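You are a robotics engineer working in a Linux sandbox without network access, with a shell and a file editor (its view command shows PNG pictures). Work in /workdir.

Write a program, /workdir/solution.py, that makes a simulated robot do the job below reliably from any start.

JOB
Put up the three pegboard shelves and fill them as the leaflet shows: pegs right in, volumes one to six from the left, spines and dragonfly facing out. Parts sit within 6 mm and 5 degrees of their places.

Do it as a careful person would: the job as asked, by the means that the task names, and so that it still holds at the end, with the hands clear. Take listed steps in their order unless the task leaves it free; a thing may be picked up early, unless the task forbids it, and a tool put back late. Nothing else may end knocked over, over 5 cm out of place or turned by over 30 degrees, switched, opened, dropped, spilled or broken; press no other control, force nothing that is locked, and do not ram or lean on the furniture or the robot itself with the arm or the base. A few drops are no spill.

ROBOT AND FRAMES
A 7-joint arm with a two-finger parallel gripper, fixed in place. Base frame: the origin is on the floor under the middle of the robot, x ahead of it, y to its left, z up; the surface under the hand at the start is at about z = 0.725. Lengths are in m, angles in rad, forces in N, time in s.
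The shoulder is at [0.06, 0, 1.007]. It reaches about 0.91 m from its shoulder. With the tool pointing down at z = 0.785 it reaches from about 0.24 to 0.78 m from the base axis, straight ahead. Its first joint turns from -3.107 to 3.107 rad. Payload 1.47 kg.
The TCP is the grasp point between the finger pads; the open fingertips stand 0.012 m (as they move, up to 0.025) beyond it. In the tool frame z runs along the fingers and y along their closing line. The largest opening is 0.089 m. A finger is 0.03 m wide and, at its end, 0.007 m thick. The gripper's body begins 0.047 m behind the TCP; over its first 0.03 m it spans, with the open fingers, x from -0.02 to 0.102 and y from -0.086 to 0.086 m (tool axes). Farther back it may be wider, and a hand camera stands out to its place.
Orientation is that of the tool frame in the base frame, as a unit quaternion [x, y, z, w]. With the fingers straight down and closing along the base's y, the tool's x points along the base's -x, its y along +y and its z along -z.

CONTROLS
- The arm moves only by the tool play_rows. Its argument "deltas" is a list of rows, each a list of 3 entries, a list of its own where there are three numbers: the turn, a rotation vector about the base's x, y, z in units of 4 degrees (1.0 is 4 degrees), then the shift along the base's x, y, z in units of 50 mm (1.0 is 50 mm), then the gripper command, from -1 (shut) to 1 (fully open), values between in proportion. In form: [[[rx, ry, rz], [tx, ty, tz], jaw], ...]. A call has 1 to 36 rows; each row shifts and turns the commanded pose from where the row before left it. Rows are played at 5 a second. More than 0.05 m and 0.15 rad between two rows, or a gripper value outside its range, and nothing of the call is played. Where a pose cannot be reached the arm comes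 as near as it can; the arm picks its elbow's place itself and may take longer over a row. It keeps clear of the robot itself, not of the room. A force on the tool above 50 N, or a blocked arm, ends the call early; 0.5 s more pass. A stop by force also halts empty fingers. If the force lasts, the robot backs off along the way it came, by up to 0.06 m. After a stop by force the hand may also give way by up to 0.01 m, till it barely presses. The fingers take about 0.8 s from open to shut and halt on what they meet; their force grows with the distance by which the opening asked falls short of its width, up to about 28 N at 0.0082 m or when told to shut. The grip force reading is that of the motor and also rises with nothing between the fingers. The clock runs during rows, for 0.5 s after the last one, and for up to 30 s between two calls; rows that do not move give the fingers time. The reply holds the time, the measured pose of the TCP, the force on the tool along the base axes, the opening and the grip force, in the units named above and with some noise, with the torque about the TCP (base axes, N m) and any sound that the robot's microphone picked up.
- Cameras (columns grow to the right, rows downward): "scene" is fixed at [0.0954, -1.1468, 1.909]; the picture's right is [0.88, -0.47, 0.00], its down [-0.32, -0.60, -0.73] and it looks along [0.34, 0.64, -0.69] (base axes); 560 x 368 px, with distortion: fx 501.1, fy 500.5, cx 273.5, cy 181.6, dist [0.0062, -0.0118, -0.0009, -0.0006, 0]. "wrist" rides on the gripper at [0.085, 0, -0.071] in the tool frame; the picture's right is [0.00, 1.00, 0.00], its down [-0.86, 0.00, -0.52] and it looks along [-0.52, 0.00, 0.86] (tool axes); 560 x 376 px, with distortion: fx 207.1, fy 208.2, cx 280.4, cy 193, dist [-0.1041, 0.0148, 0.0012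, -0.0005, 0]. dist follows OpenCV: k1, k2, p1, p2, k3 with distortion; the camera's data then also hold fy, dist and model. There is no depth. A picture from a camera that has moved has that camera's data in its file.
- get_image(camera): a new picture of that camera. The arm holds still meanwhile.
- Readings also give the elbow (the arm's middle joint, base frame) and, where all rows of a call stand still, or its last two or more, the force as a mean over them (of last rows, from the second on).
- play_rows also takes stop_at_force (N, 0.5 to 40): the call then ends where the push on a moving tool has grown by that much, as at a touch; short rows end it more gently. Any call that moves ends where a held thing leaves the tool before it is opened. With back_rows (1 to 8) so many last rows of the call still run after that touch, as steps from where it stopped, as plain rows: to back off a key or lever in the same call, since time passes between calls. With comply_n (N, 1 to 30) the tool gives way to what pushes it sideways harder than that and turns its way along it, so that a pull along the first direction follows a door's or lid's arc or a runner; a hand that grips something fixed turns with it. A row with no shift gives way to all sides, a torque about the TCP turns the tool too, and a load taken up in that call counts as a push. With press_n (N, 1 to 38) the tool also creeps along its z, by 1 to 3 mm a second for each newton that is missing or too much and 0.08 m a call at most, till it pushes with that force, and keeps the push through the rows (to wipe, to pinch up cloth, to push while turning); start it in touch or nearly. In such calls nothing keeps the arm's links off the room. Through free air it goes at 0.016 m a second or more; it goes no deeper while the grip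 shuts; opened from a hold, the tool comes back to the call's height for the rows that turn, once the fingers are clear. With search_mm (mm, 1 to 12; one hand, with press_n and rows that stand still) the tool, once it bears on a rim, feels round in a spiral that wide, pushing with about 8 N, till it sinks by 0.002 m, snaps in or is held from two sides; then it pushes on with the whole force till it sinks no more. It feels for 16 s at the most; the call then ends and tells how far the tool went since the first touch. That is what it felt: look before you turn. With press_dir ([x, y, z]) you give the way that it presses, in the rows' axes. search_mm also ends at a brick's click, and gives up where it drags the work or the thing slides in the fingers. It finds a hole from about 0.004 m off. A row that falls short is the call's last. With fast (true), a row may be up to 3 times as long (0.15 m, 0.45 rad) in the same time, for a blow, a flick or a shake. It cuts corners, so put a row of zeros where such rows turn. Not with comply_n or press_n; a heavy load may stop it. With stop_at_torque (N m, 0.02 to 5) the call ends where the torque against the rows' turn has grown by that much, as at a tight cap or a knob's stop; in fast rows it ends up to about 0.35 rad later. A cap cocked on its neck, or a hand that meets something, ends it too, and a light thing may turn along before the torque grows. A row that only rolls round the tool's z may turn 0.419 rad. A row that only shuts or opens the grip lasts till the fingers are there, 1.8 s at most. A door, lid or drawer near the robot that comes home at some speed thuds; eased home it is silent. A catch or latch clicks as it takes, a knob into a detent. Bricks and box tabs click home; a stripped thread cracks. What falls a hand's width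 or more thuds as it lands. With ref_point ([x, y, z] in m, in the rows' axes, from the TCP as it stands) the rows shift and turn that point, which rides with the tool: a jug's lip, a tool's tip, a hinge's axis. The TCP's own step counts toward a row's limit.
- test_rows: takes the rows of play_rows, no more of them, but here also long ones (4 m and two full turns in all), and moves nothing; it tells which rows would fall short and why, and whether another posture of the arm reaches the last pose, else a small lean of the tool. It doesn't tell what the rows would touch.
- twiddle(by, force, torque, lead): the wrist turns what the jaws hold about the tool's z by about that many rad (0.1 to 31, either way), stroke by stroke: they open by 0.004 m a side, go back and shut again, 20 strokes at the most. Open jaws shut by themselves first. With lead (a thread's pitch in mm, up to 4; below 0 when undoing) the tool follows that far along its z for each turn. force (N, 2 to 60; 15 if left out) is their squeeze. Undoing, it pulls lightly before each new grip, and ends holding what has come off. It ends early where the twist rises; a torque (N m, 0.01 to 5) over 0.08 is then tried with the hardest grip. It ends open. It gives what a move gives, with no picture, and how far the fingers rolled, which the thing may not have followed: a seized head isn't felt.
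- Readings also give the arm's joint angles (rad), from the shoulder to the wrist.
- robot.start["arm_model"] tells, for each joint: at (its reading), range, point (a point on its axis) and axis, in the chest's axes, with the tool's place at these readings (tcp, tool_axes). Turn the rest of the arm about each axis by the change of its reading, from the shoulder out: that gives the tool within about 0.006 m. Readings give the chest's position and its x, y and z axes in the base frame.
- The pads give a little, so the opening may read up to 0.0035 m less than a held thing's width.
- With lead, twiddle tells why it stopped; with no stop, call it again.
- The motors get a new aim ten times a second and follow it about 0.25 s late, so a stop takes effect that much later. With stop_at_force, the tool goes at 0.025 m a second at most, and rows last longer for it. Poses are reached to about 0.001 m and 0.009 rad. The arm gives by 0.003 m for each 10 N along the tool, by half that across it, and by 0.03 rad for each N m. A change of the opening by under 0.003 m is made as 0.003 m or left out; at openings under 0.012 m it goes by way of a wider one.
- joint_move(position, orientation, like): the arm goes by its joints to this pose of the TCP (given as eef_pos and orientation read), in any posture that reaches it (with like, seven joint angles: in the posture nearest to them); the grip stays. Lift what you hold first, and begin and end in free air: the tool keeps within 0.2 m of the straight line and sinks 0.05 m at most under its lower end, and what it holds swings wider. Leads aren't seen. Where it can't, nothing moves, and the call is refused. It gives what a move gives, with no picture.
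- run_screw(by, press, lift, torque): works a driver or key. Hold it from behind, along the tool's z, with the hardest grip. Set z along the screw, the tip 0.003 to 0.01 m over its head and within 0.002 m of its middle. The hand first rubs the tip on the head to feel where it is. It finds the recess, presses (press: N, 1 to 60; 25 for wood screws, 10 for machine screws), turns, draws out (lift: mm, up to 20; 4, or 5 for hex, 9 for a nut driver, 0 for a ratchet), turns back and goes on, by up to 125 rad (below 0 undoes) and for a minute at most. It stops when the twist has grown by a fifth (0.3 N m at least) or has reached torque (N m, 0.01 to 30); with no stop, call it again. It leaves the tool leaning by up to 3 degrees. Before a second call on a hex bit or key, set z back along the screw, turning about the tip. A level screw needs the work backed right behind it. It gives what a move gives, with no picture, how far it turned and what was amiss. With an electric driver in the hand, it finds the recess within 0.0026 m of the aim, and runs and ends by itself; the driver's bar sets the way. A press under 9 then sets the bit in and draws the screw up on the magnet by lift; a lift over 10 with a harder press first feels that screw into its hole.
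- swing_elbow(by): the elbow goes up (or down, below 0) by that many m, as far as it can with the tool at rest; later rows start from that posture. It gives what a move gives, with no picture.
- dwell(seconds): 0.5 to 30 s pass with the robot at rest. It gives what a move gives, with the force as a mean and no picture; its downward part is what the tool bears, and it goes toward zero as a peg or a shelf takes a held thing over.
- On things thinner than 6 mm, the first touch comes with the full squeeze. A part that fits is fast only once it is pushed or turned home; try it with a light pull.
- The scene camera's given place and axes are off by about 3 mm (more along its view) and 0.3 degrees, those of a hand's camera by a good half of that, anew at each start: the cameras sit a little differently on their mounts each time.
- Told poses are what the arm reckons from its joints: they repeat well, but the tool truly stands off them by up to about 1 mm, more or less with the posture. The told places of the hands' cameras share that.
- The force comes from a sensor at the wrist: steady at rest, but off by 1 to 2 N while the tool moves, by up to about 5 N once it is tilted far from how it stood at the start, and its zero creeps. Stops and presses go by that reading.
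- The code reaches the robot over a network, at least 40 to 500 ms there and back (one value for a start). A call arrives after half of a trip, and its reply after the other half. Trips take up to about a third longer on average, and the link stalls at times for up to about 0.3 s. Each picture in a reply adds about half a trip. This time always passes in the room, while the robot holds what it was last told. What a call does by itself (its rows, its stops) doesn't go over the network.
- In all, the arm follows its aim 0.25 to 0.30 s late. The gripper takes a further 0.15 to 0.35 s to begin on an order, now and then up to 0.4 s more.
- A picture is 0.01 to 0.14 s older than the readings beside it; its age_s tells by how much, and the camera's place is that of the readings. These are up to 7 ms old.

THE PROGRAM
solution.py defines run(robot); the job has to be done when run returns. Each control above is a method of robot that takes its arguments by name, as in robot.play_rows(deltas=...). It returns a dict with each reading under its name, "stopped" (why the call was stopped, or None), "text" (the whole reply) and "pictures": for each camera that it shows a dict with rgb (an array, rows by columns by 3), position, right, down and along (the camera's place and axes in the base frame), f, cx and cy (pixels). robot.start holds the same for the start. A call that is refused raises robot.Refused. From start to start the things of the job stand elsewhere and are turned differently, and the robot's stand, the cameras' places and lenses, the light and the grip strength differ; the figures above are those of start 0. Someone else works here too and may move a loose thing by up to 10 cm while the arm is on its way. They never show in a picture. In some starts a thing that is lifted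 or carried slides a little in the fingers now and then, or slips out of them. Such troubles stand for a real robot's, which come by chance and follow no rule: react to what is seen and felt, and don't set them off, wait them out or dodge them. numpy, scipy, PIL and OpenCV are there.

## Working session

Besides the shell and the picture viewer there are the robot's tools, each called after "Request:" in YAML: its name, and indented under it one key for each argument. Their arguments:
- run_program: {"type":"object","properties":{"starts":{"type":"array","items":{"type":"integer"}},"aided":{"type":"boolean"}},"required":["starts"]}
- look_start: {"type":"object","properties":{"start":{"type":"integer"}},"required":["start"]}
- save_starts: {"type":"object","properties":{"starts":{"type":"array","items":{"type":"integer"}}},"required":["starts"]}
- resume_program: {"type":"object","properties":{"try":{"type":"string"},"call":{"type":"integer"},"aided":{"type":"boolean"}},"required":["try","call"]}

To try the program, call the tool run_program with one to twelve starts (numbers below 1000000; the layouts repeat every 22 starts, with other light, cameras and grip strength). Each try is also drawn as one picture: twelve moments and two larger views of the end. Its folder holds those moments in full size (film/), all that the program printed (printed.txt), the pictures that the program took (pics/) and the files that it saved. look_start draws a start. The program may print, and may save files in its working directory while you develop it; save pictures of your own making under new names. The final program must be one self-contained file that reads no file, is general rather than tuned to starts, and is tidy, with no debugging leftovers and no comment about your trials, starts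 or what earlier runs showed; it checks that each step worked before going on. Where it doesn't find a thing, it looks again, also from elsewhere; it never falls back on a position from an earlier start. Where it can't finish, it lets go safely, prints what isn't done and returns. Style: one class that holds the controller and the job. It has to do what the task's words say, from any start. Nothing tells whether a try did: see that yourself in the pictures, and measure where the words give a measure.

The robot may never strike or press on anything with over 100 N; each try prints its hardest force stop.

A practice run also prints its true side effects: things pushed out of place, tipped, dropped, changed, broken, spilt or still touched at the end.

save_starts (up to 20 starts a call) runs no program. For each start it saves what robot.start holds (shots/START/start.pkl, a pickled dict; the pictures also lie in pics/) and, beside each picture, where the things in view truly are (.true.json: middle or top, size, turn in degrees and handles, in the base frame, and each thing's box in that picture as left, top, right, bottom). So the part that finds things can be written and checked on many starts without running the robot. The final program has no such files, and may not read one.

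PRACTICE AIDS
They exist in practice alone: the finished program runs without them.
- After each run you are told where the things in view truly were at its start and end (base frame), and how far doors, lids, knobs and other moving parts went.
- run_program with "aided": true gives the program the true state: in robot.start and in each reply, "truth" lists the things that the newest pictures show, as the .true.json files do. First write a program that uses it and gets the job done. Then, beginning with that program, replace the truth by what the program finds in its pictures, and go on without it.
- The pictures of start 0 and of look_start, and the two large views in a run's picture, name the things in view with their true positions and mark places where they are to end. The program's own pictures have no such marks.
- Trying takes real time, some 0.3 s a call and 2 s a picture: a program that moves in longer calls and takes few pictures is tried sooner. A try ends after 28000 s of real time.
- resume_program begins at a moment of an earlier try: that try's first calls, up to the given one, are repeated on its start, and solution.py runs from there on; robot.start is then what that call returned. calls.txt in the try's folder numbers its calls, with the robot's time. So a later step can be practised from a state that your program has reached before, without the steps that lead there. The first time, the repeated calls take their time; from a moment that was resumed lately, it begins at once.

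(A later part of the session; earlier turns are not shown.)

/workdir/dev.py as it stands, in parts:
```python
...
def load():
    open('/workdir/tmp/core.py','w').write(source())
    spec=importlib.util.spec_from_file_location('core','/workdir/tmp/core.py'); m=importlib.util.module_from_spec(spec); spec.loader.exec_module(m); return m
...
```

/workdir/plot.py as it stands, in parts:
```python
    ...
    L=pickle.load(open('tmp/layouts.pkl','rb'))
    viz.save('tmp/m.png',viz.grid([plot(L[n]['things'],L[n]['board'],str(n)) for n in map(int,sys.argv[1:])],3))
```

```bash
cd /workdir && cat src/f_plan.py src/g_handle.py src/y_dev.py src/z_tail.py; cat build.py dev.py
```

```text
    # ---------------------------------------------------------------- planning

    def on_board(self, T, x=0.0, y=0.0, z=0.0):
        """The pose shifted along the pegboard's axes."""
        return moved(T, self.board[:3, :3] @ (x, y, z))

    def stretch(self, T):
        """How far the wrist is from the shoulder."""
        return np.linalg.norm(carried(T, -WRIST * EZ) - self.points[1])

    def lift_path(self, thing, T, at, slanted=False):
        """The tool's way down to a thing at T, which also serves to lift it: high, near and at the grasp."""
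        back = -at[:3, 2]
        foot = shift(*T[:2, 3], corners(posed(T, thing.shape.box)[0])[:, 2].min())
        high = moved(raised(moved(foot, z=0.06), TABLE + 0.165), unit(back * (1, 1, 0)) * 0.12 * slanted)
        axis = np.cross(unit(T[:3, 3] - self.points[1]), EZ)
        for lean in np.arange(0, 37, 6) * DEG:
            over = high @ turn(axis * lean) @ inverse(foot) @ at
            if self.stretch(over) < EASY_REACH:
                break
        return [over, moved(at, unit(back + 0.3 * EZ if slanted else EZ) * 0.05), at]

    @staticmethod
    def squared(T, pick):
        """Where a thing at T will stand once the fingers have shut on it."""
        pad = shift(carried(T @ pick.flip @ pick.hold.T, 0.009 * EZ))
        return pad @ turn(EZ * pick.twist) @ inverse(pad) @ T @ pick.flip

    def pick_path(self, thing, pick):
        T = self.squared(thing.T, pick)
        return self.lift_path(thing, T, T @ pick.hold.T, pick.slanted)

    def picks(self, thing, final):
        """The ways to take a thing that are within reach, not yet checked for room."""
        count, found = SYMMETRY.get(thing.kind, 1), []
        for hold, k, twist in itertools.product(GRASPS[thing.kind], range(count), TWISTS.get(thing.kind, [0])):
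            pick = Record(hold=hold, flip=turn(EZ * 2 * np.pi * k / count), twist=twist * DEG, arm=None, blockers=set(),
                          cost=hold.cost + (abs(twist) / 8 + 1) * bool(twist), path=None)
            at = self.squared(thing.T, pick) @ hold.T
            if (hold.final or not final) and at[2, 2] < 0.05 and self.stretch(at) < FULL_REACH:
                found.append(pick)
        return found

    def load_clash(self, thing, path, hold, world):
        return self.judge(posed(self.swept(path[:2]), posed(inverse(hold.T), thing.shape.box)), world, -0.002)[0]

    def rate_pick(self, thing, pick, world):
        """Gives a pick the path and the opening that meet the least."""
        rated = []
        for pick.slanted, room in itertools.product((False, True), (0.016, 0.009)):
            path = self.pick_path(thing, pick)
            opening = min(pick.hold.width + room + 0.05 * abs(pick.twist), OPENING)
            touched, near = self.hand_clash(path, opening, world)
            touched |= self.load_clash(thing, path, pick.hold, world)
            rated.append((0.5 * near + 0.5 * pick.slanted + (room < 0.01), touched, pick.slanted, opening, path))
            if not touched or (room < 0.01 and path[-1][2, 2] < -0.95):
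                break
        extra, pick.blockers, pick.slanted, pick.opening, pick.path = min(
            rated, key=lambda entry: self.price(*entry[:2]))
        pick.cost += extra

    def place_path(self, thing, T, grip):
        """The tool's way in to leave a thing at T, and its way out."""
        at = T @ inverse(grip)
        if corners(posed(T, thing.shape.box)[0])[:, 2].min() < TABLE + 0.03:
            path = self.lift_path(thing, T, at)
            return path, path[1::-1]
        if thing.kind == 'peg':
            return ([raised(self.on_board(at, x=-0.14), CRUISE), self.on_board(at, x=-0.056), at],
                    [self.on_board(at, x=-0.09, z=0.06)])
        if thing.kind.endswith('board'):
            return ([self.on_board(at, x=-0.13, z=max(0.03, 0.98 - at[2, 3])), self.on_board(at, x=-0.02, z=0.025), at],
                    [self.on_board(at, x=-0.06)])
        side = -0.007 if thing.kind == 'book' or thing.name == 'right bookend' else 0.0
        return ([self.on_board(at, -0.12, side, 0.06), self.on_board(at, 0, side, 0.025), at],
                [self.on_board(at, x=-0.1, z=0.07)])

    @staticmethod
    def release_width(thing, hold):
        return min(hold.width + (0.022 if thing.kind.endswith('board') else 0.013), OPENING)

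    def rate_place(self, thing, T, hold, cost=0.0):
        """The way to leave a thing at T, with what stands in it."""
        world = self.world(thing)
        way_in, way_out = self.place_path(thing, T, inverse(hold.T))
        touched, near = self.hand_clash(way_in + way_out, self.release_width(thing, hold), world)
        touched |= self.load_clash(thing, way_in, hold, world)
        return Record(T=T, path=way_in + way_out, blockers=touched, cost=cost + 0.5 * near, arm=None, strict=False)

    def rate_arm(self, option, world):
        """Adds what the arm makes of an option's path."""
        touched, option.arm, option.q = (self.postures(option.path, world) or [({None}, 0.0, None)])[0]
        option.blockers = option.blockers | touched
        option.cost += option.arm

    @staticmethod
    def price(cost, blockers):
        return np.inf if None in blockers else cost + 10 * len(blockers)

    def cheapest(self, thing, picks, place_for, limit=np.inf):
        """The best pick, with the place that goes with its hold. Each is checked only as far as is needed."""
        world, places, best, settled = self.world(thing), {}, None, 0

        def bound(pick):
            place = places.get(id(pick.hold))
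            if place is None:
                return self.price(pick.cost + 1 + (pick.arm is None), pick.blockers)
            if place.strict and place.blockers:
                return np.inf
            return self.price(pick.cost + place.cost + (pick.arm is None) + (place.arm is None),
                              pick.blockers | place.blockers)

        picks = list(picks)
        while picks and settled < 4:
            pick = min(picks, key=bound)
            place = places.get(id(pick.hold))
            if bound(pick) >= limit:
                break
            if pick.path is None:
                self.rate_pick(thing, pick, world)
            elif place is None:
                places[id(pick.hold)] = place_for(pick.hold)
            elif pick.arm is None:
                self.rate_arm(pick, world)
            elif place.arm is None:
                self.rate_arm(place, world)
            else:
                limit, settled = bound(pick), settled + 1
                best = Record(pick=pick, place=place, cost=limit, blockers=pick.blockers | place.blockers)
        return best

    def final_place(self, thing, hold):
        """Leaving the thing in its place, or standing proud of it where the fingers have no room there."""
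        place = self.rate_place(thing, thing.goal, hold)
        if None in place.blockers and thing.kind in PROUD:
            return self.rate_place(thing, self.on_board(thing.goal, x=-PROUD[thing.kind]), hold, 2.0)
        return place

    def plan_final(self, thing):
        return self.cheapest(thing, self.picks(thing, True), lambda hold: self.final_place(thing, hold))

    def room_for(self, *options):
        """The boxes that the hand and the arm sweep on the options' paths."""
        swept = []
        for option in options:
            swept += [posed(self.swept(option.path, 0.04), hand_boxes(0.05)),
                      self.arm_boxes(self.follow(option.q[None], option.path)[0][0, ::2])]
        return np.concatenate([boxes.reshape(-1, 4, 4) for boxes in swept])

    def free_spots(self, thing, keep_free):
        """Poses on the table, away from the work and from other things, with the thing's front to the robot."""
        others, shape, found = self.world(thing).boxes[1:], thing.shape, []
        stance = turn(EZ * (heading(thing.goal) - heading(self.board))) @ shape.rest
        height = (np.abs(shape.rest[2, :3]) * shape.half).sum()
        yaws = (0, 30, -30, 60, -60, 90) if thing.kind.endswith('board') else (0,)
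        for x, y, yaw in itertools.product(np.arange(-560, -170, 30), np.arange(-800, 380, 30), yaws):
            spot = carried(self.board, np.array([x, y, 0]) * MM)
            away = spot[:2] - self.points[0, :2]
            if not 0.27 < np.linalg.norm(away) < 0.8:
                continue
            T = shift(*spot[:2], TABLE + height) @ turn(EZ * (np.arctan2(away[1], away[0]) + yaw * DEG)) @ stance
            box = posed(moved(T, z=0.001), shape.box)
            room = box_gaps(box, others, 0.07).min()
            if (room > 0.035 and corners(box[0])[:, 0].min() > self.board[0, 3] - 0.595
                    and all(box_gaps(box, boxes).min() > 0.015 for boxes in keep_free)):
                found.append((60 * (0.07 - room) + 8 * abs(np.linalg.norm(away) - 0.62) + 3 * (y > -400)
                              + abs(yaw) / 90, T))
        return sorted(found, key=lambda entry: entry[0])

    def plan_aside(self, thing, for_regrip, keep_free):
        """A plan to take a thing to a free spot; for a regrip, to one from which it can go to its place."""
        def place_for(hold):
            place = self.rate_place(thing, T, hold, cost)
            place.strict = True
            return place

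        picks, here, best, tried = self.picks(thing, False), thing.T, None, []
        for cost, T in self.free_spots(thing, keep_free):
            if len(tried) > (5 if best else 45):
                break
            if any(np.linalg.norm(twist_between(T, other) * (1, 1, 1, 0.05, 0.05, 0.05)) < 0.05 for other in tried):
                continue
            tried.append(T)
            plan = self.cheapest(thing, picks, place_for, best.cost - 0.5 if best else np.inf)
            if plan and for_regrip:
                thing.T = T
                onward = self.plan_final(thing)
                thing.T = here
                plan = plan if onward and not onward.pick.blockers else None
            best = plan or best
        return best

    def plan_push(self, thing, point):
        """A path that brings the shut fingertips to a point from the front; the first that is clear, or the least blocked."""
        world, options = self.world(thing), []
        proud = max(0.0, (thing.goal[:3, 3] - thing.T[:3, 3]) @ self.board[:3, 0])
        for tilt, roll in itertools.product((58, 48, 68), (90, -90)) if thing.kind != 'peg' else ((55, 0), (47, 0), (65, 0)):
            at = slant(tilt * DEG, heading(self.board)) @ turn(EZ * roll * DEG)
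            tips = corners(boxes_mm((-15.5, 15.5, -7.5, 7.5, 25, 25))[0]) @ at[:3, :3].T
            at[:3, 3] = point - tips[np.argsort(tips[:, 2])[4:]].mean(0)
            path = [self.on_board(at, x=-proud - 0.06, z=0.1), self.on_board(at, x=-proud - 0.012), at]
            touched, near = self.hand_clash(path[:2] + [self.on_board(at, x=-0.007)], 0.0, world)
            option = Record(path=path, blockers=touched, cost=0.3 * near + abs(tilt - 57) / 20)
            if None not in touched:
                self.rate_arm(option, world)
            options.append(option)
        return min(options, key=lambda option: self.price(option.cost, option.blockers))
    # ---------------------------------------------------------------- handling

    def named(self, name):
        return next(thing for thing in self.things if thing.name == name)

    def depth(self, A, B):
        """How far pose B lies beyond pose A toward the pegboard."""
        return (B[:3, 3] - A[:3, 3]) @ self.board[:3, 0]

    def check_load(self):
        """Raises if what was held has left the fingers."""
        thing = self.held
        if thing and self.width < self.held_width - 0.006:
            thing.T, thing.last, self.held = None, self.T @ thing.grip, None
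            self.look()  #D
            raise RuntimeError(f'the {thing.name} slipped out of the fingers')

    def carry(self, *path, **options):
        if not self.move(*path, **options):
            self.check_load()
            raise RuntimeError(f'a move was stopped: {self.stopped}')
        self.check_load()

    def refit(self, thing, views, reach=0.008, angle=5 * DEG):
        """Fits a standing thing anew near where it is thought to be."""
        moves = self.flat_moves(reach, 0 if thing.kind in ('vase', 'plant') else angle)
        fit = self.fit(thing.shape.edges, thing.T, views, self.world(thing).boxes[1:], moves)
        self.log('refit', thing.name, (twist_between(thing.T, fit.T) * ([1000] * 3 + [57.3] * 3)).round(1), round(fit.score, 2), round(fit.count), fit.spread.round(2), self.truly(fit.T))  #D
        return fit

    def pick_up(self, thing, pick):
        """Takes a thing, with a look at it from each of the two poses before the grasp."""
        self.go_to_start(pick.path)
        self.set_jaws(pick.opening)
        views = []
        for stage in (1, 2):
            views.append(self.look())
            fit = self.refit(thing, views)
            if fit.score < 0.25:
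                thing.T, thing.last = None, thing.T
                raise RuntimeError(f'the {thing.name} is not where it was')
            thing.T = fit.T
            over, near, at = self.pick_path(thing, pick)
            self.arrive(near)
        if not (self.move(at, step=0.006, stop_at_force=8) and self.arrive(at)):
            self.move(near, over)
            raise RuntimeError(f'the fingers met something at the {thing.name}')
        self.set_jaws(0)
        self.play([self.row()] * 2)
        if abs(self.width - pick.hold.width + 0.001) > 0.005:
            self.set_jaws(pick.opening)
            self.move(near, over)
            raise RuntimeError(f'the {thing.name} was not gripped')
        thing.grip, thing.hold = inverse(pick.hold.T), pick.hold
        thing.grip[[0, 2], 3] = (inverse(self.T) @ at @ thing.grip)[[0, 2], 3]
        self.held, self.held_width, thing.placed = thing, self.width, False
        self.see_grip()  #D
        self.carry(near, step=0.01)
        self.carry(over)
        self.see_grip()  #D

    def see_grip(self):
        """Looks how the held thing sits between the fingers now."""
        thing = self.held
        self.look()
        self.log('grip', thing.name, self.truly(self.T @ thing.grip), thing.grip[:3].round(5).tolist())  #D

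    def lower(self, at):
        """Lowers the load until it stands."""
        self.arrive(moved(at, z=0.006), step=0.015)
        self.check_load()
        self.move(moved(self.T, z=-0.011), step=0.001, stop_at_force=5)
        self.check_load()

    def let_go(self, way_out):
        thing = self.held
        thing.T, self.held = self.T @ thing.grip, None
        self.set_jaws(self.release_width(thing, thing.hold))
        self.carry(*way_out, step=0.02)

    def seat_peg(self, at):
        """Feeds the held peg into its hole, feeling round the hole's place where it meets the rim."""
        for y, z in PECKS:
            self.arrive(self.on_board(at, -0.041, y, z - 0.001))
            self.move(self.on_board(self.T, x=0.015), step=0.002, stop_at_force=6)
            self.check_load()
            self.log('peck', y, z, 36 + 1000 * self.depth(at, self.T))  #D
            if self.depth(at, self.T) > -0.030:
                self.move(self.on_board(self.T, x=self.depth(self.T, at) + 0.002), step=0.003, stop_at_force=14)
                self.log('peg depth', 36 + 1000 * self.depth(at, self.T))  #D
                return
            self.move(self.on_board(self.T, x=-0.005))
        raise RuntimeError('the peg did not find its hole')

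    def lay_board(self, at):
        """Lays the held board on its pegs and slides it back to the pegboard."""
        self.lower(self.on_board(at, x=-0.004))
        self.move(self.on_board(self.T, x=0.008), step=0.001, stop_at_force=7)

    def put_down(self, thing, T):
        way_in, way_out = self.place_path(thing, T, thing.grip)
        self.go_to_start(way_in + way_out)
        self.carry(way_in[1])
        self.see_grip()
        way_in, way_out = self.place_path(thing, T, thing.grip)
        if thing.kind == 'peg':
            self.seat_peg(way_in[2])
        elif thing.kind.endswith('board') and T is thing.goal:
            self.lay_board(way_in[2])
        else:
            self.lower(way_in[2])
        self.log('released off', (twist_between(T, self.T @ thing.grip) * ([1000] * 3 + [57.3] * 3)).round(1))  #D
        self.let_go(way_out)
        miss = twist_between(T, thing.T)
        thing.T, thing.movable = twisted(T, miss * (1, 1, 0, 0, 0, 1)), True

    def push_in(self, thing):
        """Pushes a thing toward the pegboard, low at its front, until it is in its place."""
        half = thing.shape.half
        point = self.on_board(thing.goal, x=-half[0])[:3, 3]
        if thing.kind != 'peg':
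            point += self.board[:3, :3] @ (0.035 * (half[2] - 0.02), -0.003 if thing.kind == 'book' else -0.001, 0.02 - half[2])
        for _ in range(4):
            push = self.plan_push(thing, point)
            if None in push.blockers:
                raise RuntimeError(f'the {thing.name} cannot be pushed in')
            if not push.blockers:
                break
            self.clear_way([push])
        high, near, at = push.path
        self.set_jaws(0)
        self.go_to_start(push.path)
        self.arrive(near)
        self.move(self.on_board(at, x=0.004 * (thing.kind == 'peg')), step=0.003, stop_at_force=15)
        self.log('pushed', (twist_between(at, self.T) * ([1000] * 3 + [57.3] * 3)).round(1))  #D
        thing.T = self.on_board(thing.T, x=self.depth(thing.T, thing.goal))
        self.carry(self.on_board(at, x=-0.035), self.on_board(at, x=-0.1, z=0.13))

    # --------------------------------------------------------------------- job

    def clear_way(self, options, waiting=(), keep_free=()):
        """Sets aside whatever stands in the options' paths."""
        keep_free = (*keep_free, self.room_for(*options))
        for name in sorted(set().union(*(option.blockers for option in options))):
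            self.set_aside(self.named(name), waiting=waiting, keep_free=keep_free)

    def set_aside(self, thing, for_regrip=False, waiting=(), keep_free=()):
        """Moves a thing to a free spot, and first whatever is in the way of that."""
        self.checkpoint('aside ' + thing.name)  #D
        for _ in range(4):
            plan = self.plan_aside(thing, for_regrip, keep_free)
            if plan is None or plan.blockers & set(waiting):
                break
            self.log('aside', thing.name, plan.blockers, round(plan.cost, 1), plan.place.T[:2, 3].round(3), round(plan.pick.twist / DEG), plan.pick.slanted)  #D
            if not plan.blockers:
                self.pick_up(thing, plan.pick)
                self.put_down(thing, plan.place.T)
                return
            self.clear_way([plan.pick, plan.place], (*waiting, thing.name), keep_free)
        raise RuntimeError(f'the {thing.name} cannot be set aside')

    def can_regrip(self, thing):
        plan = self.plan_aside(thing, True, ())
        return plan is not None and not plan.blockers

    def bring(self, thing):
        """Takes a thing to its place."""
        self.checkpoint(thing.name)  #D
        for _ in range(6):
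            plan = self.plan_final(thing)
            self.log('plan', thing.name, plan and (plan.blockers, round(float(plan.cost), 1), round(plan.pick.twist / DEG), plan.pick.slanted))  #D
            if plan is None:
                self.set_aside(thing, for_regrip=True)
            elif not plan.blockers:
                break
            elif len(plan.blockers - plan.place.blockers) > 1 and thing.movable and self.can_regrip(thing):
                self.set_aside(thing, for_regrip=True)
            else:
                self.clear_way([plan.pick, plan.place])
        else:
            raise RuntimeError(f'the way for the {thing.name} cannot be cleared')
        self.pick_up(thing, plan.pick)
        self.put_down(thing, plan.place.T)
        thing.movable = False
        fit = self.refit(thing, [self.look()])
        if thing.kind == 'peg' or plan.place.T is not thing.goal:
            self.push_in(thing)
            fit = self.refit(thing, [self.look()])
        self.log('DONE', thing.name, (twist_between(thing.goal, fit.T) * ([1000] * 3 + [57.3] * 3)).round(1), self.truly(thing.goal))  #D
        thing.placed = True

    def clear_shelf_room(self):
        """Moves away what stands where the shelves will be, or so near that it could not be reached later."""
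        shelves = np.concatenate([posed(thing.goal, thing.shape.box) for thing in self.things
                                  if thing.kind.endswith('board')])
        shelves[:, 3, 2] = 0.3
        for thing in self.things:
            if thing.movable and box_gaps(posed(thing.T, thing.shape.box), shelves).min() < 0.04:
                self.set_aside(thing)

    def free_long_board(self):
        """Stands the long board aside if the pegs would shut it off."""
        board, bare = self.named('long board'), self.fixed
        self.fixed = np.concatenate([bare] + [posed(peg.goal, peg.shape.box) for peg in self.things if peg.kind == 'peg'])
        plan = self.plan_final(board)
        self.fixed = bare
        if plan is None or plan.cost - 10 * len(plan.blockers) > 6:
            self.set_aside(board, for_regrip=True, keep_free=[self.room_for(plan.pick, plan.place) for plan in (
                self.plan_final(peg) for peg in self.things if peg.kind == 'peg' and not peg.placed) if plan])

    def work(self):
        if not self.things:  #D
            self.survey()
        self.clear_shelf_room()
        for thing in self.things:
            if thing.name == 'peg 5' and not thing.placed:
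                self.free_long_board()
            if not thing.placed and thing.T is not None:
                self.bring(thing)
    def log(self, *words):  #D
        with open('log.txt', 'a') as file:  #D
            r = self.reply  #D
            if words[0] in ('play', 'swing'):  #D
                print('   ', r['time_s'], *words, r['eef_pos'], r['joint angles'], 'F', r['wrist_force'], 'w', r['gripper_width'], r['gripper_force'], r['stopped'] or '', file=file)  #D
            else:  #D
                print(r['time_s'], *words, file=file)  #D
#D
    def checkpoint(self, label):  #D
        import pickle  #D
        state = {k: v for k, v in self.__dict__.items() if k not in ('robot', 'masks', 'reply', 'last_view')}  #D
        with open('states.pkl', 'ab') as file:  #D
            pickle.dump((self.reply['time_s'], label, state), file)  #D
        self.log('CHECKPOINT', label)  #D
#D
    def truly(self, T):  #D
        things = getattr(self, 'truth', None)  #D
        if not things:  #D
            return ''  #D
        t = min(things, key=lambda t: np.linalg.norm(np.array(t['centre']) - T[:3, 3]))  #D
        return 'truth %s %s yaw %s tilt %s' % (t['name'][:5], ((np.array(t['centre']) - T[:3, 3]) * 1000).round(1), round((t['yaw'] - heading(T) / DEG + 45) % 90 - 45), t.get('tilt'))  #D
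#D
    def audit(self):  #D
        known = [(t, self.T @ t.grip if t is self.held else t.T) for t in self.things if t.T is not None]  #D
        seen = self.__dict__.setdefault('audited', set())  #D
        for t in self.truth or []:  #D
            word = {'book': 'volume', 'short board': 'short', 'long board': 'long', 'plant': 'succul'}  #D
            same = [(k, T) for k, T in known if word.get(k.kind, k.kind) in t['name']] or known  #D
            if same:  #D
                k, T = min(same, key=lambda e: np.linalg.norm(np.array(t['centre']) - e[1][:3, 3]))  #D
                off = ((np.array(t['centre']) - T[:3, 3]) * 1000).round()  #D
                key = (t['name'], tuple(np.round(t['centre'], 2)))  #D
                if np.linalg.norm(off) > (3.5 if k is self.held else 6) and key not in seen:  #D
                    seen.add(key)  #D
                    self.log('AUDIT', t['name'], t['centre'], t['yaw'], t.get('tilt'), 'nearest', k.name, off, 'HELD' * (k is self.held))  #D


def run(robot):
    np.set_printoptions(suppress=True, linewidth=200)  #D
    ShelfJob(robot).work()
import dev,sys,re
s=dev.source()
if len(sys.argv)>1 and sys.argv[1]=='final':
    s=''.join(l for l in s.splitlines(True) if not l.rstrip().endswith('#D'))
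    s=re.sub(r'\n{4,}','\n\n\n',s)
elif len(sys.argv)>1: s+=open(sys.argv[1]).read()
compile(s,'solution.py','exec'); open('/workdir/solution.py','w').write(s); print(len(s.splitlines()),'lines')
import glob,json,numpy as np,cv2,importlib.util,sys,os,pickle,warnings
from types import SimpleNamespace as Record
import viz
DY={}
for d,l in {0:(0,1,14,19,21),.05:(2,4,7,9,13),-.05:(5,6,8,10,11,12,15,16,18),-.1:(3,17,20)}.items():
    for s in l: DY[s]=d
def source():
    parts=sorted(glob.glob('/workdir/src/[a-z]_*.py'))
    return ''.join(open(p).read()+('\n\n' if p.endswith('a_head.py') else '' if 'z_' in p or p==parts[-2] else '\n') for p in parts)
def load():
    open('/workdir/tmp/core.py','w').write(source())
    spec=importlib.util.spec_from_file_location('core','/workdir/tmp/core.py'); m=importlib.util.module_from_spec(spec); spec.loader.exec_module(m); return m
C=load()
CAM=np.eye(4); a=np.radians(31.2); CAM[:3,:3]=np.array([[0,1,0],[-np.cos(a),0,-np.sin(a)],[-np.sin(a),0,np.cos(a)]]).T; CAM[:3,3]=[0.0845,0,-0.0706]
def job(start=0):
    st=pickle.load(open(f'/workdir/shots/{start%22}/start.pkl','rb'))
    j=C.ShelfJob(Record(start=st)); j.log=lambda *a:None
    return j
def view(j,f,width=0.0889):
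    p=viz.load(f); told=np.eye(4); told[:3]=np.array([p[k] for k in ('right','down','along','position')]).T
    j.T=told@C.inverse(CAM); j.width=width
    v=j.view_from(p); v.rgb=p['rgb']; v.file=f
    return v
def draw(j,v,items,k=2,screens=()):
    im=cv2.resize(v.rgb,None,fx=k,fy=k,interpolation=cv2.INTER_CUBIC)
    for edges,T,col in items:
        pk=j.edge_peaks(edges,T,v,screens,0.003)
        if pk:
            for u in (j.project(v,pk.points)+0.5)*k-0.5: cv2.circle(im,(int(round(u[0])),int(round(u[1]))),1 if k>2 else 0,col,-1)
    return im
def truth(s):
    return json.load(open(f'/workdir/shots/{s%22}/pics/000_scene.true.json'))['things']
```

```bash
cd /workdir && cat mk_grips.py && cat t_plan.py plan_all.sh && python -c "
import pickle,numpy as np
G=pickle.load(open('tmp/grips.pkl','rb'))
print(type(G[0]), G[0].keys() if isinstance(G[0],dict) else G[0].__dict__.keys())
"
```

```text
import glob,re,pickle,ast,numpy as np,sys
from dev import *
def states(run):
    S=[]
    with open(f'{run}/states.pkl','rb') as f:
        while True:
            try: S.append(pickle.load(f))
            except EOFError: return S
def pictures(run):
    L=[l.split() for l in open(run+'/calls.txt') if 'get_image' in l]
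    fs=sorted((f for f in glob.glob(run+'/pics/*.png') if '/000_' not in f),key=lambda f:int(f.split('/')[-1].split('_')[0]))
    assert len(L)==len(fs),(run,len(L),len(fs))
    return np.array([float(l[1]) for l in L]),fs
if __name__=='__main__':
  out=[]
  for run in sorted(glob.glob('runs/01[256]_start*')):
    S=states(run); ts,fs=pictures(run); w=0; n=0; last=None
    for l in open(run+'/log.txt'):
        m=re.search(r' w ([0-9.]+) ',l)
        if m and l.startswith('  '): w=float(m.group(1))
        if ' released ' in l or 'ERROR' in l: n=0
        m=re.match(r'([0-9.]+) grip (.*?) truth (.....) \[(.*?)\] yaw (\S+) tilt (\S+) (\[\[.*)',l)
        if not m: continue
        t=float(m.group(1)); st=[s for s in S if s[0]<=t][-1][2]; name=m.group(2)
        kind=[x.kind for x in st['things'] if x.name==name][0]
        off=np.array(m.group(4).split(),float)
        ok=np.linalg.norm(off)<45 and m.group(3).strip()[:3] in {'peg':['oak'],'book':['blu','gre','red','cre','tea','bro'],'bookend':['sma'],'short board':['sho'],'long board':['lon'],'frame':['dra'],'vase':['blu'],'plant':['lit']}[kind]
        k=np.searchsorted(ts,t-0.05)
        out.append(dict(run=run,t=t,file=fs[min(k,len(fs)-1)],name=name,kind=kind,width=w,grip=np.vstack([ast.literal_eval(m.group(7)),[0,0,0,1]]),mount=st['mount'],cast=st['cast'],off=off if ok else None,tilt=float(m.group(6)),stage=n,lag=ts[min(k,len(fs)-1)]-t)); n+=1
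  pickle.dump(out,open('tmp/grips.pkl','wb'))
  print(len(out),sum(o['off'] is not None for o in out),np.percentile([o['lag'] for o in out],[0,50,100]))
from dev import *
import time,traceback
from scipy.spatial.transform import Rotation
np.set_printoptions(suppress=True,linewidth=200)
L=pickle.load(open('tmp/layouts.pkl','rb'))
class Mock:
    class Refused(Exception): pass
    def __init__(s,start): s.start=start; s.t=0; s.calls=0
    def bind(s,j): s.j=j; s.q=j.q.copy(); s.T=j.T.copy(); s.w=0.0889; s.want=None
    def reply(s):
        s.calls+=1
        return {'time_s':round(s.t,1),'eef_pos':s.T[:3,3].round(4).tolist(),'orientation':Rotation.from_matrix(s.T[:3,:3]).as_quat().tolist(),'joint angles':s.q.round(3).tolist(),'wrist_force':[0,0,0],'gripper_width':s.w,'gripper_force':0,'stopped':None,'text':''}
    def play_rows(s,deltas,**o):
        for r,t,jaw in deltas:
            s.T=C.twisted(s.T,np.r_[np.array(t)*.05,np.array(r)*4*C.DEG])
            q,ok=s.j.solve(s.T,s.q[None],6); s.q=q[0]
            if not ok[0]: print('   !! row fell short',s.T[:3,3].round(3))
            s.w=.0889*(jaw+1)/2
            if jaw==-1 and s.want: s.w=s.want
            s.t+=.2
        s.t+=.7
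        return s.reply()
    def joint_move(s,position,like,orientation):
        s.q=np.array(like); s.T=s.j.tool_of(s.q)[0]; s.t+=3
        return s.reply()
class J(C.ShelfJob):
    verbose=False
    def look(s): return None
    def truly(s,T): return ''
    def checkpoint(s,l): pass
    def refit(s,thing,views,*a,**k): return Record(T=thing.T,score=1)
    def see_grip(s): pass
    def pick_up(s,thing,pick):
        s.robot.want=pick.hold.width; super().pick_up(thing,pick)
        s.log('   hold',thing.name,pick.hold.T[:3,3].round(3),'z',pick.path[2][:3,2].round(2))
    def let_go(s,*a): s.robot.want=None; super().let_go(*a)
    def log(s,*w):
        if w[0] in('plan','aside') or s.verbose and w[0] not in('play',): print(round(s.robot.t),round(time.process_time()-s.t0),*w)
    def survey(s):
        l=s.layout; s.board=B=l['board']
        B[2,3]=.725; s.things=[s.new_thing(*x) for x in C.LEAFLET]
        for t in s.things: t.T=l['things'][t.name]; t.movable=t.kind not in('peg','long board','short board')
        s.fixed=np.concatenate([s.fixed,C.posed(B,C.FURNITURE)]+[C.posed(t.T,C.HOLDERS[t.kind]) for t in s.things if not t.movable])
        for t in s.things:
            if t.kind=='short board' and t.T[1,2]>0: t.T=t.T@C.turn(C.EX*np.pi)
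        s.things=[t for t in s.things if t.T is not None]
def make(n):
    r=Mock(pickle.load(open(f'shots/{n}/start.pkl','rb'))); j=J(r); r.bind(j); j.layout=L[n]; j.t0=time.process_time(); return j
if __name__=='__main__':
  for n in sys.argv[1:]:
    J.verbose=n.endswith('v'); n=int(n.rstrip('v'))
    j=make(n); print('== layout',n)
    try: j.work(); print('OK',j.robot.t,j.robot.calls)
    except RuntimeError as e: print('FAILED',e,[f.name for f in traceback.extract_tb(e.__traceback__)])
#!/bin/bash
A=""; B=""; k=0; for n in "$@"; do if (( k++ % 2 )); then B="$B $n"; else A="$A $n"; fi; done
export OMP_NUM_THREADS=1 OPENBLAS_NUM_THREADS=1
timeout 570 python t_plan.py $A > tmp/a.txt 2>&1 &  timeout 570 python t_plan.py $B > tmp/b.txt 2>&1; wait
cat tmp/a.txt tmp/b.txt | awk '/== layout/{printf "\n%s: ",$3} / aside .*set\(\)/{printf "%s%s ",substr($4,1,2),substr($5,1,3)} / plan /{t=$2} /^OK|^FAILED|!!|Error/{printf "| cpu %s %s",t,$0}' | sed 's/set//g' | cut -c1-250
<class 'dict'> dict_keys(['run', 't', 'file', 'name', 'kind', 'width', 'grip', 'mount', 'cast', 'off', 'tilt', 'stage', 'lag'])
```

```bash
cd /workdir && cat > tmp/gm.py <<'E'
import sys; sys.path.insert(0,'/workdir')
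from dev import *
np.set_printoptions(suppress=True,linewidth=200)
G=pickle.load(open('tmp/grips.pkl','rb'))
# episodes
eps=[]
for g in G:
    if g['stage']==0: eps.append([])
    eps[-1].append(g)
print(len(eps))
slid=[]
for e in eps:
    offs=[g['off'] for g in e]
    if any(o is not None and np.linalg.norm(o)>4.5 for o in offs):
        print(e[0]['run'][5:],e[0]['t'],e[0]['name'],[ (None if g['off'] is None else g['off'].round().astype(int).tolist(), g['tilt']) for g in e]); slid.append(e)
import collections
print(collections.Counter(e[0]['kind'] for e in eps))
pickle.dump(eps,open('tmp/eps.pkl','wb'))
E
python tmp/gm.py
```

```text
238
015_start7 985.4 volume 2 [([5, 0, 0], 1.0), ([5, 0, 1], 12.0), ([5, 0, 0], 3.0)]
016_start12 332.3 volume 3 [([10, -1, 0], 0.0), ([9, -1, 0], 0.0), ([7, -7, 0], 0.0)]
016_start13 790.2 volume 6 [([-1, 0, 0], 0.0), ([-1, 0, 0], 0.0), ([-2, 0, -5], 2.0)]
016_start14 117.8 volume 6 [([0, -1, 0], 0.0), ([2, -1, -5], 13.0), ([-1, -1, -10], 4.0)]
016_start14 416.1 long board [([-1, -1, 0], 91.0), ([2, -1, -25], 96.0), ([-2, 0, -26], 91.0)]
016_start14 803.2 volume 2 [([-1, 0, 0], 1.0), ([-1, -1, 0], 1.0), ([-2, -2, -6], 5.0)]
016_start14 934.6 volume 5 [([-1, 0, 0], 0.0), ([-3, 0, -3], 3.0), ([-3, -1, -3], 1.0)]
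016_start14 1021.4 right bookend [([-6, -3, 0], 0.0), ([-6, -4, 0], 0.0)]
016_start17 607.7 long board [([0, -1, 0], 90.0), ([-1, -1, 0], 89.0), ([5, -1, 1], 2.0)]
016_start17 651.1 left board [([-1, -1, 0], 89.0), ([0, -2, -24], 89.0)]
016_start18 629.8 long board [([-2, 1, 0], 90.0), ([-1, 2, -4], 96.0), ([6, 0, 0], 1.0)]
016_start18 669.3 volume 5 [([0, -1, 0], 0.0), ([-7, -2, -23], 1.0)]
Counter({'book': 80, 'peg': 75, 'bookend': 22, 'long board': 22, 'short board': 17, 'plant': 9, 'vase': 9, 'frame': 4})
```

```bash
cd /workdir && cat > tmp/gm2.py <<'E'
import sys; sys.path.insert(0,'/workdir')
from dev import *
eps=pickle.load(open('tmp/eps.pkl','rb'))
def tile(g):
    im=cv2.imread(g['file'])[60:,110:450]
    cv2.putText(im,f"{g['name']} {None if g['off'] is None else g['off'].round().astype(int).tolist()} {g['tilt']}",(2,12),0,0.4,(0,0,255),1); return im
sel=[('016_start14',117.8),('016_start14',416.1),('016_start17',651.1),('016_start18',669.3),('015_start7',985.4),('016_start14',803.2)]
rows=[]
for r,t in sel:
    e=[e for e in eps if e[0]['run'].endswith(r) and abs(e[0]['t']-t)<.01][0]
    ts=[tile(g) for g in e]+[np.zeros((316,340,3),np.uint8)]*3
    rows.append(np.hstack(ts[:3]))
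cv2.imwrite('tmp/m.png',np.hstack([np.vstack(rows[:3]),np.vstack(rows[3:])]))
E
python tmp/gm2.py
```

```text
(no output)
```

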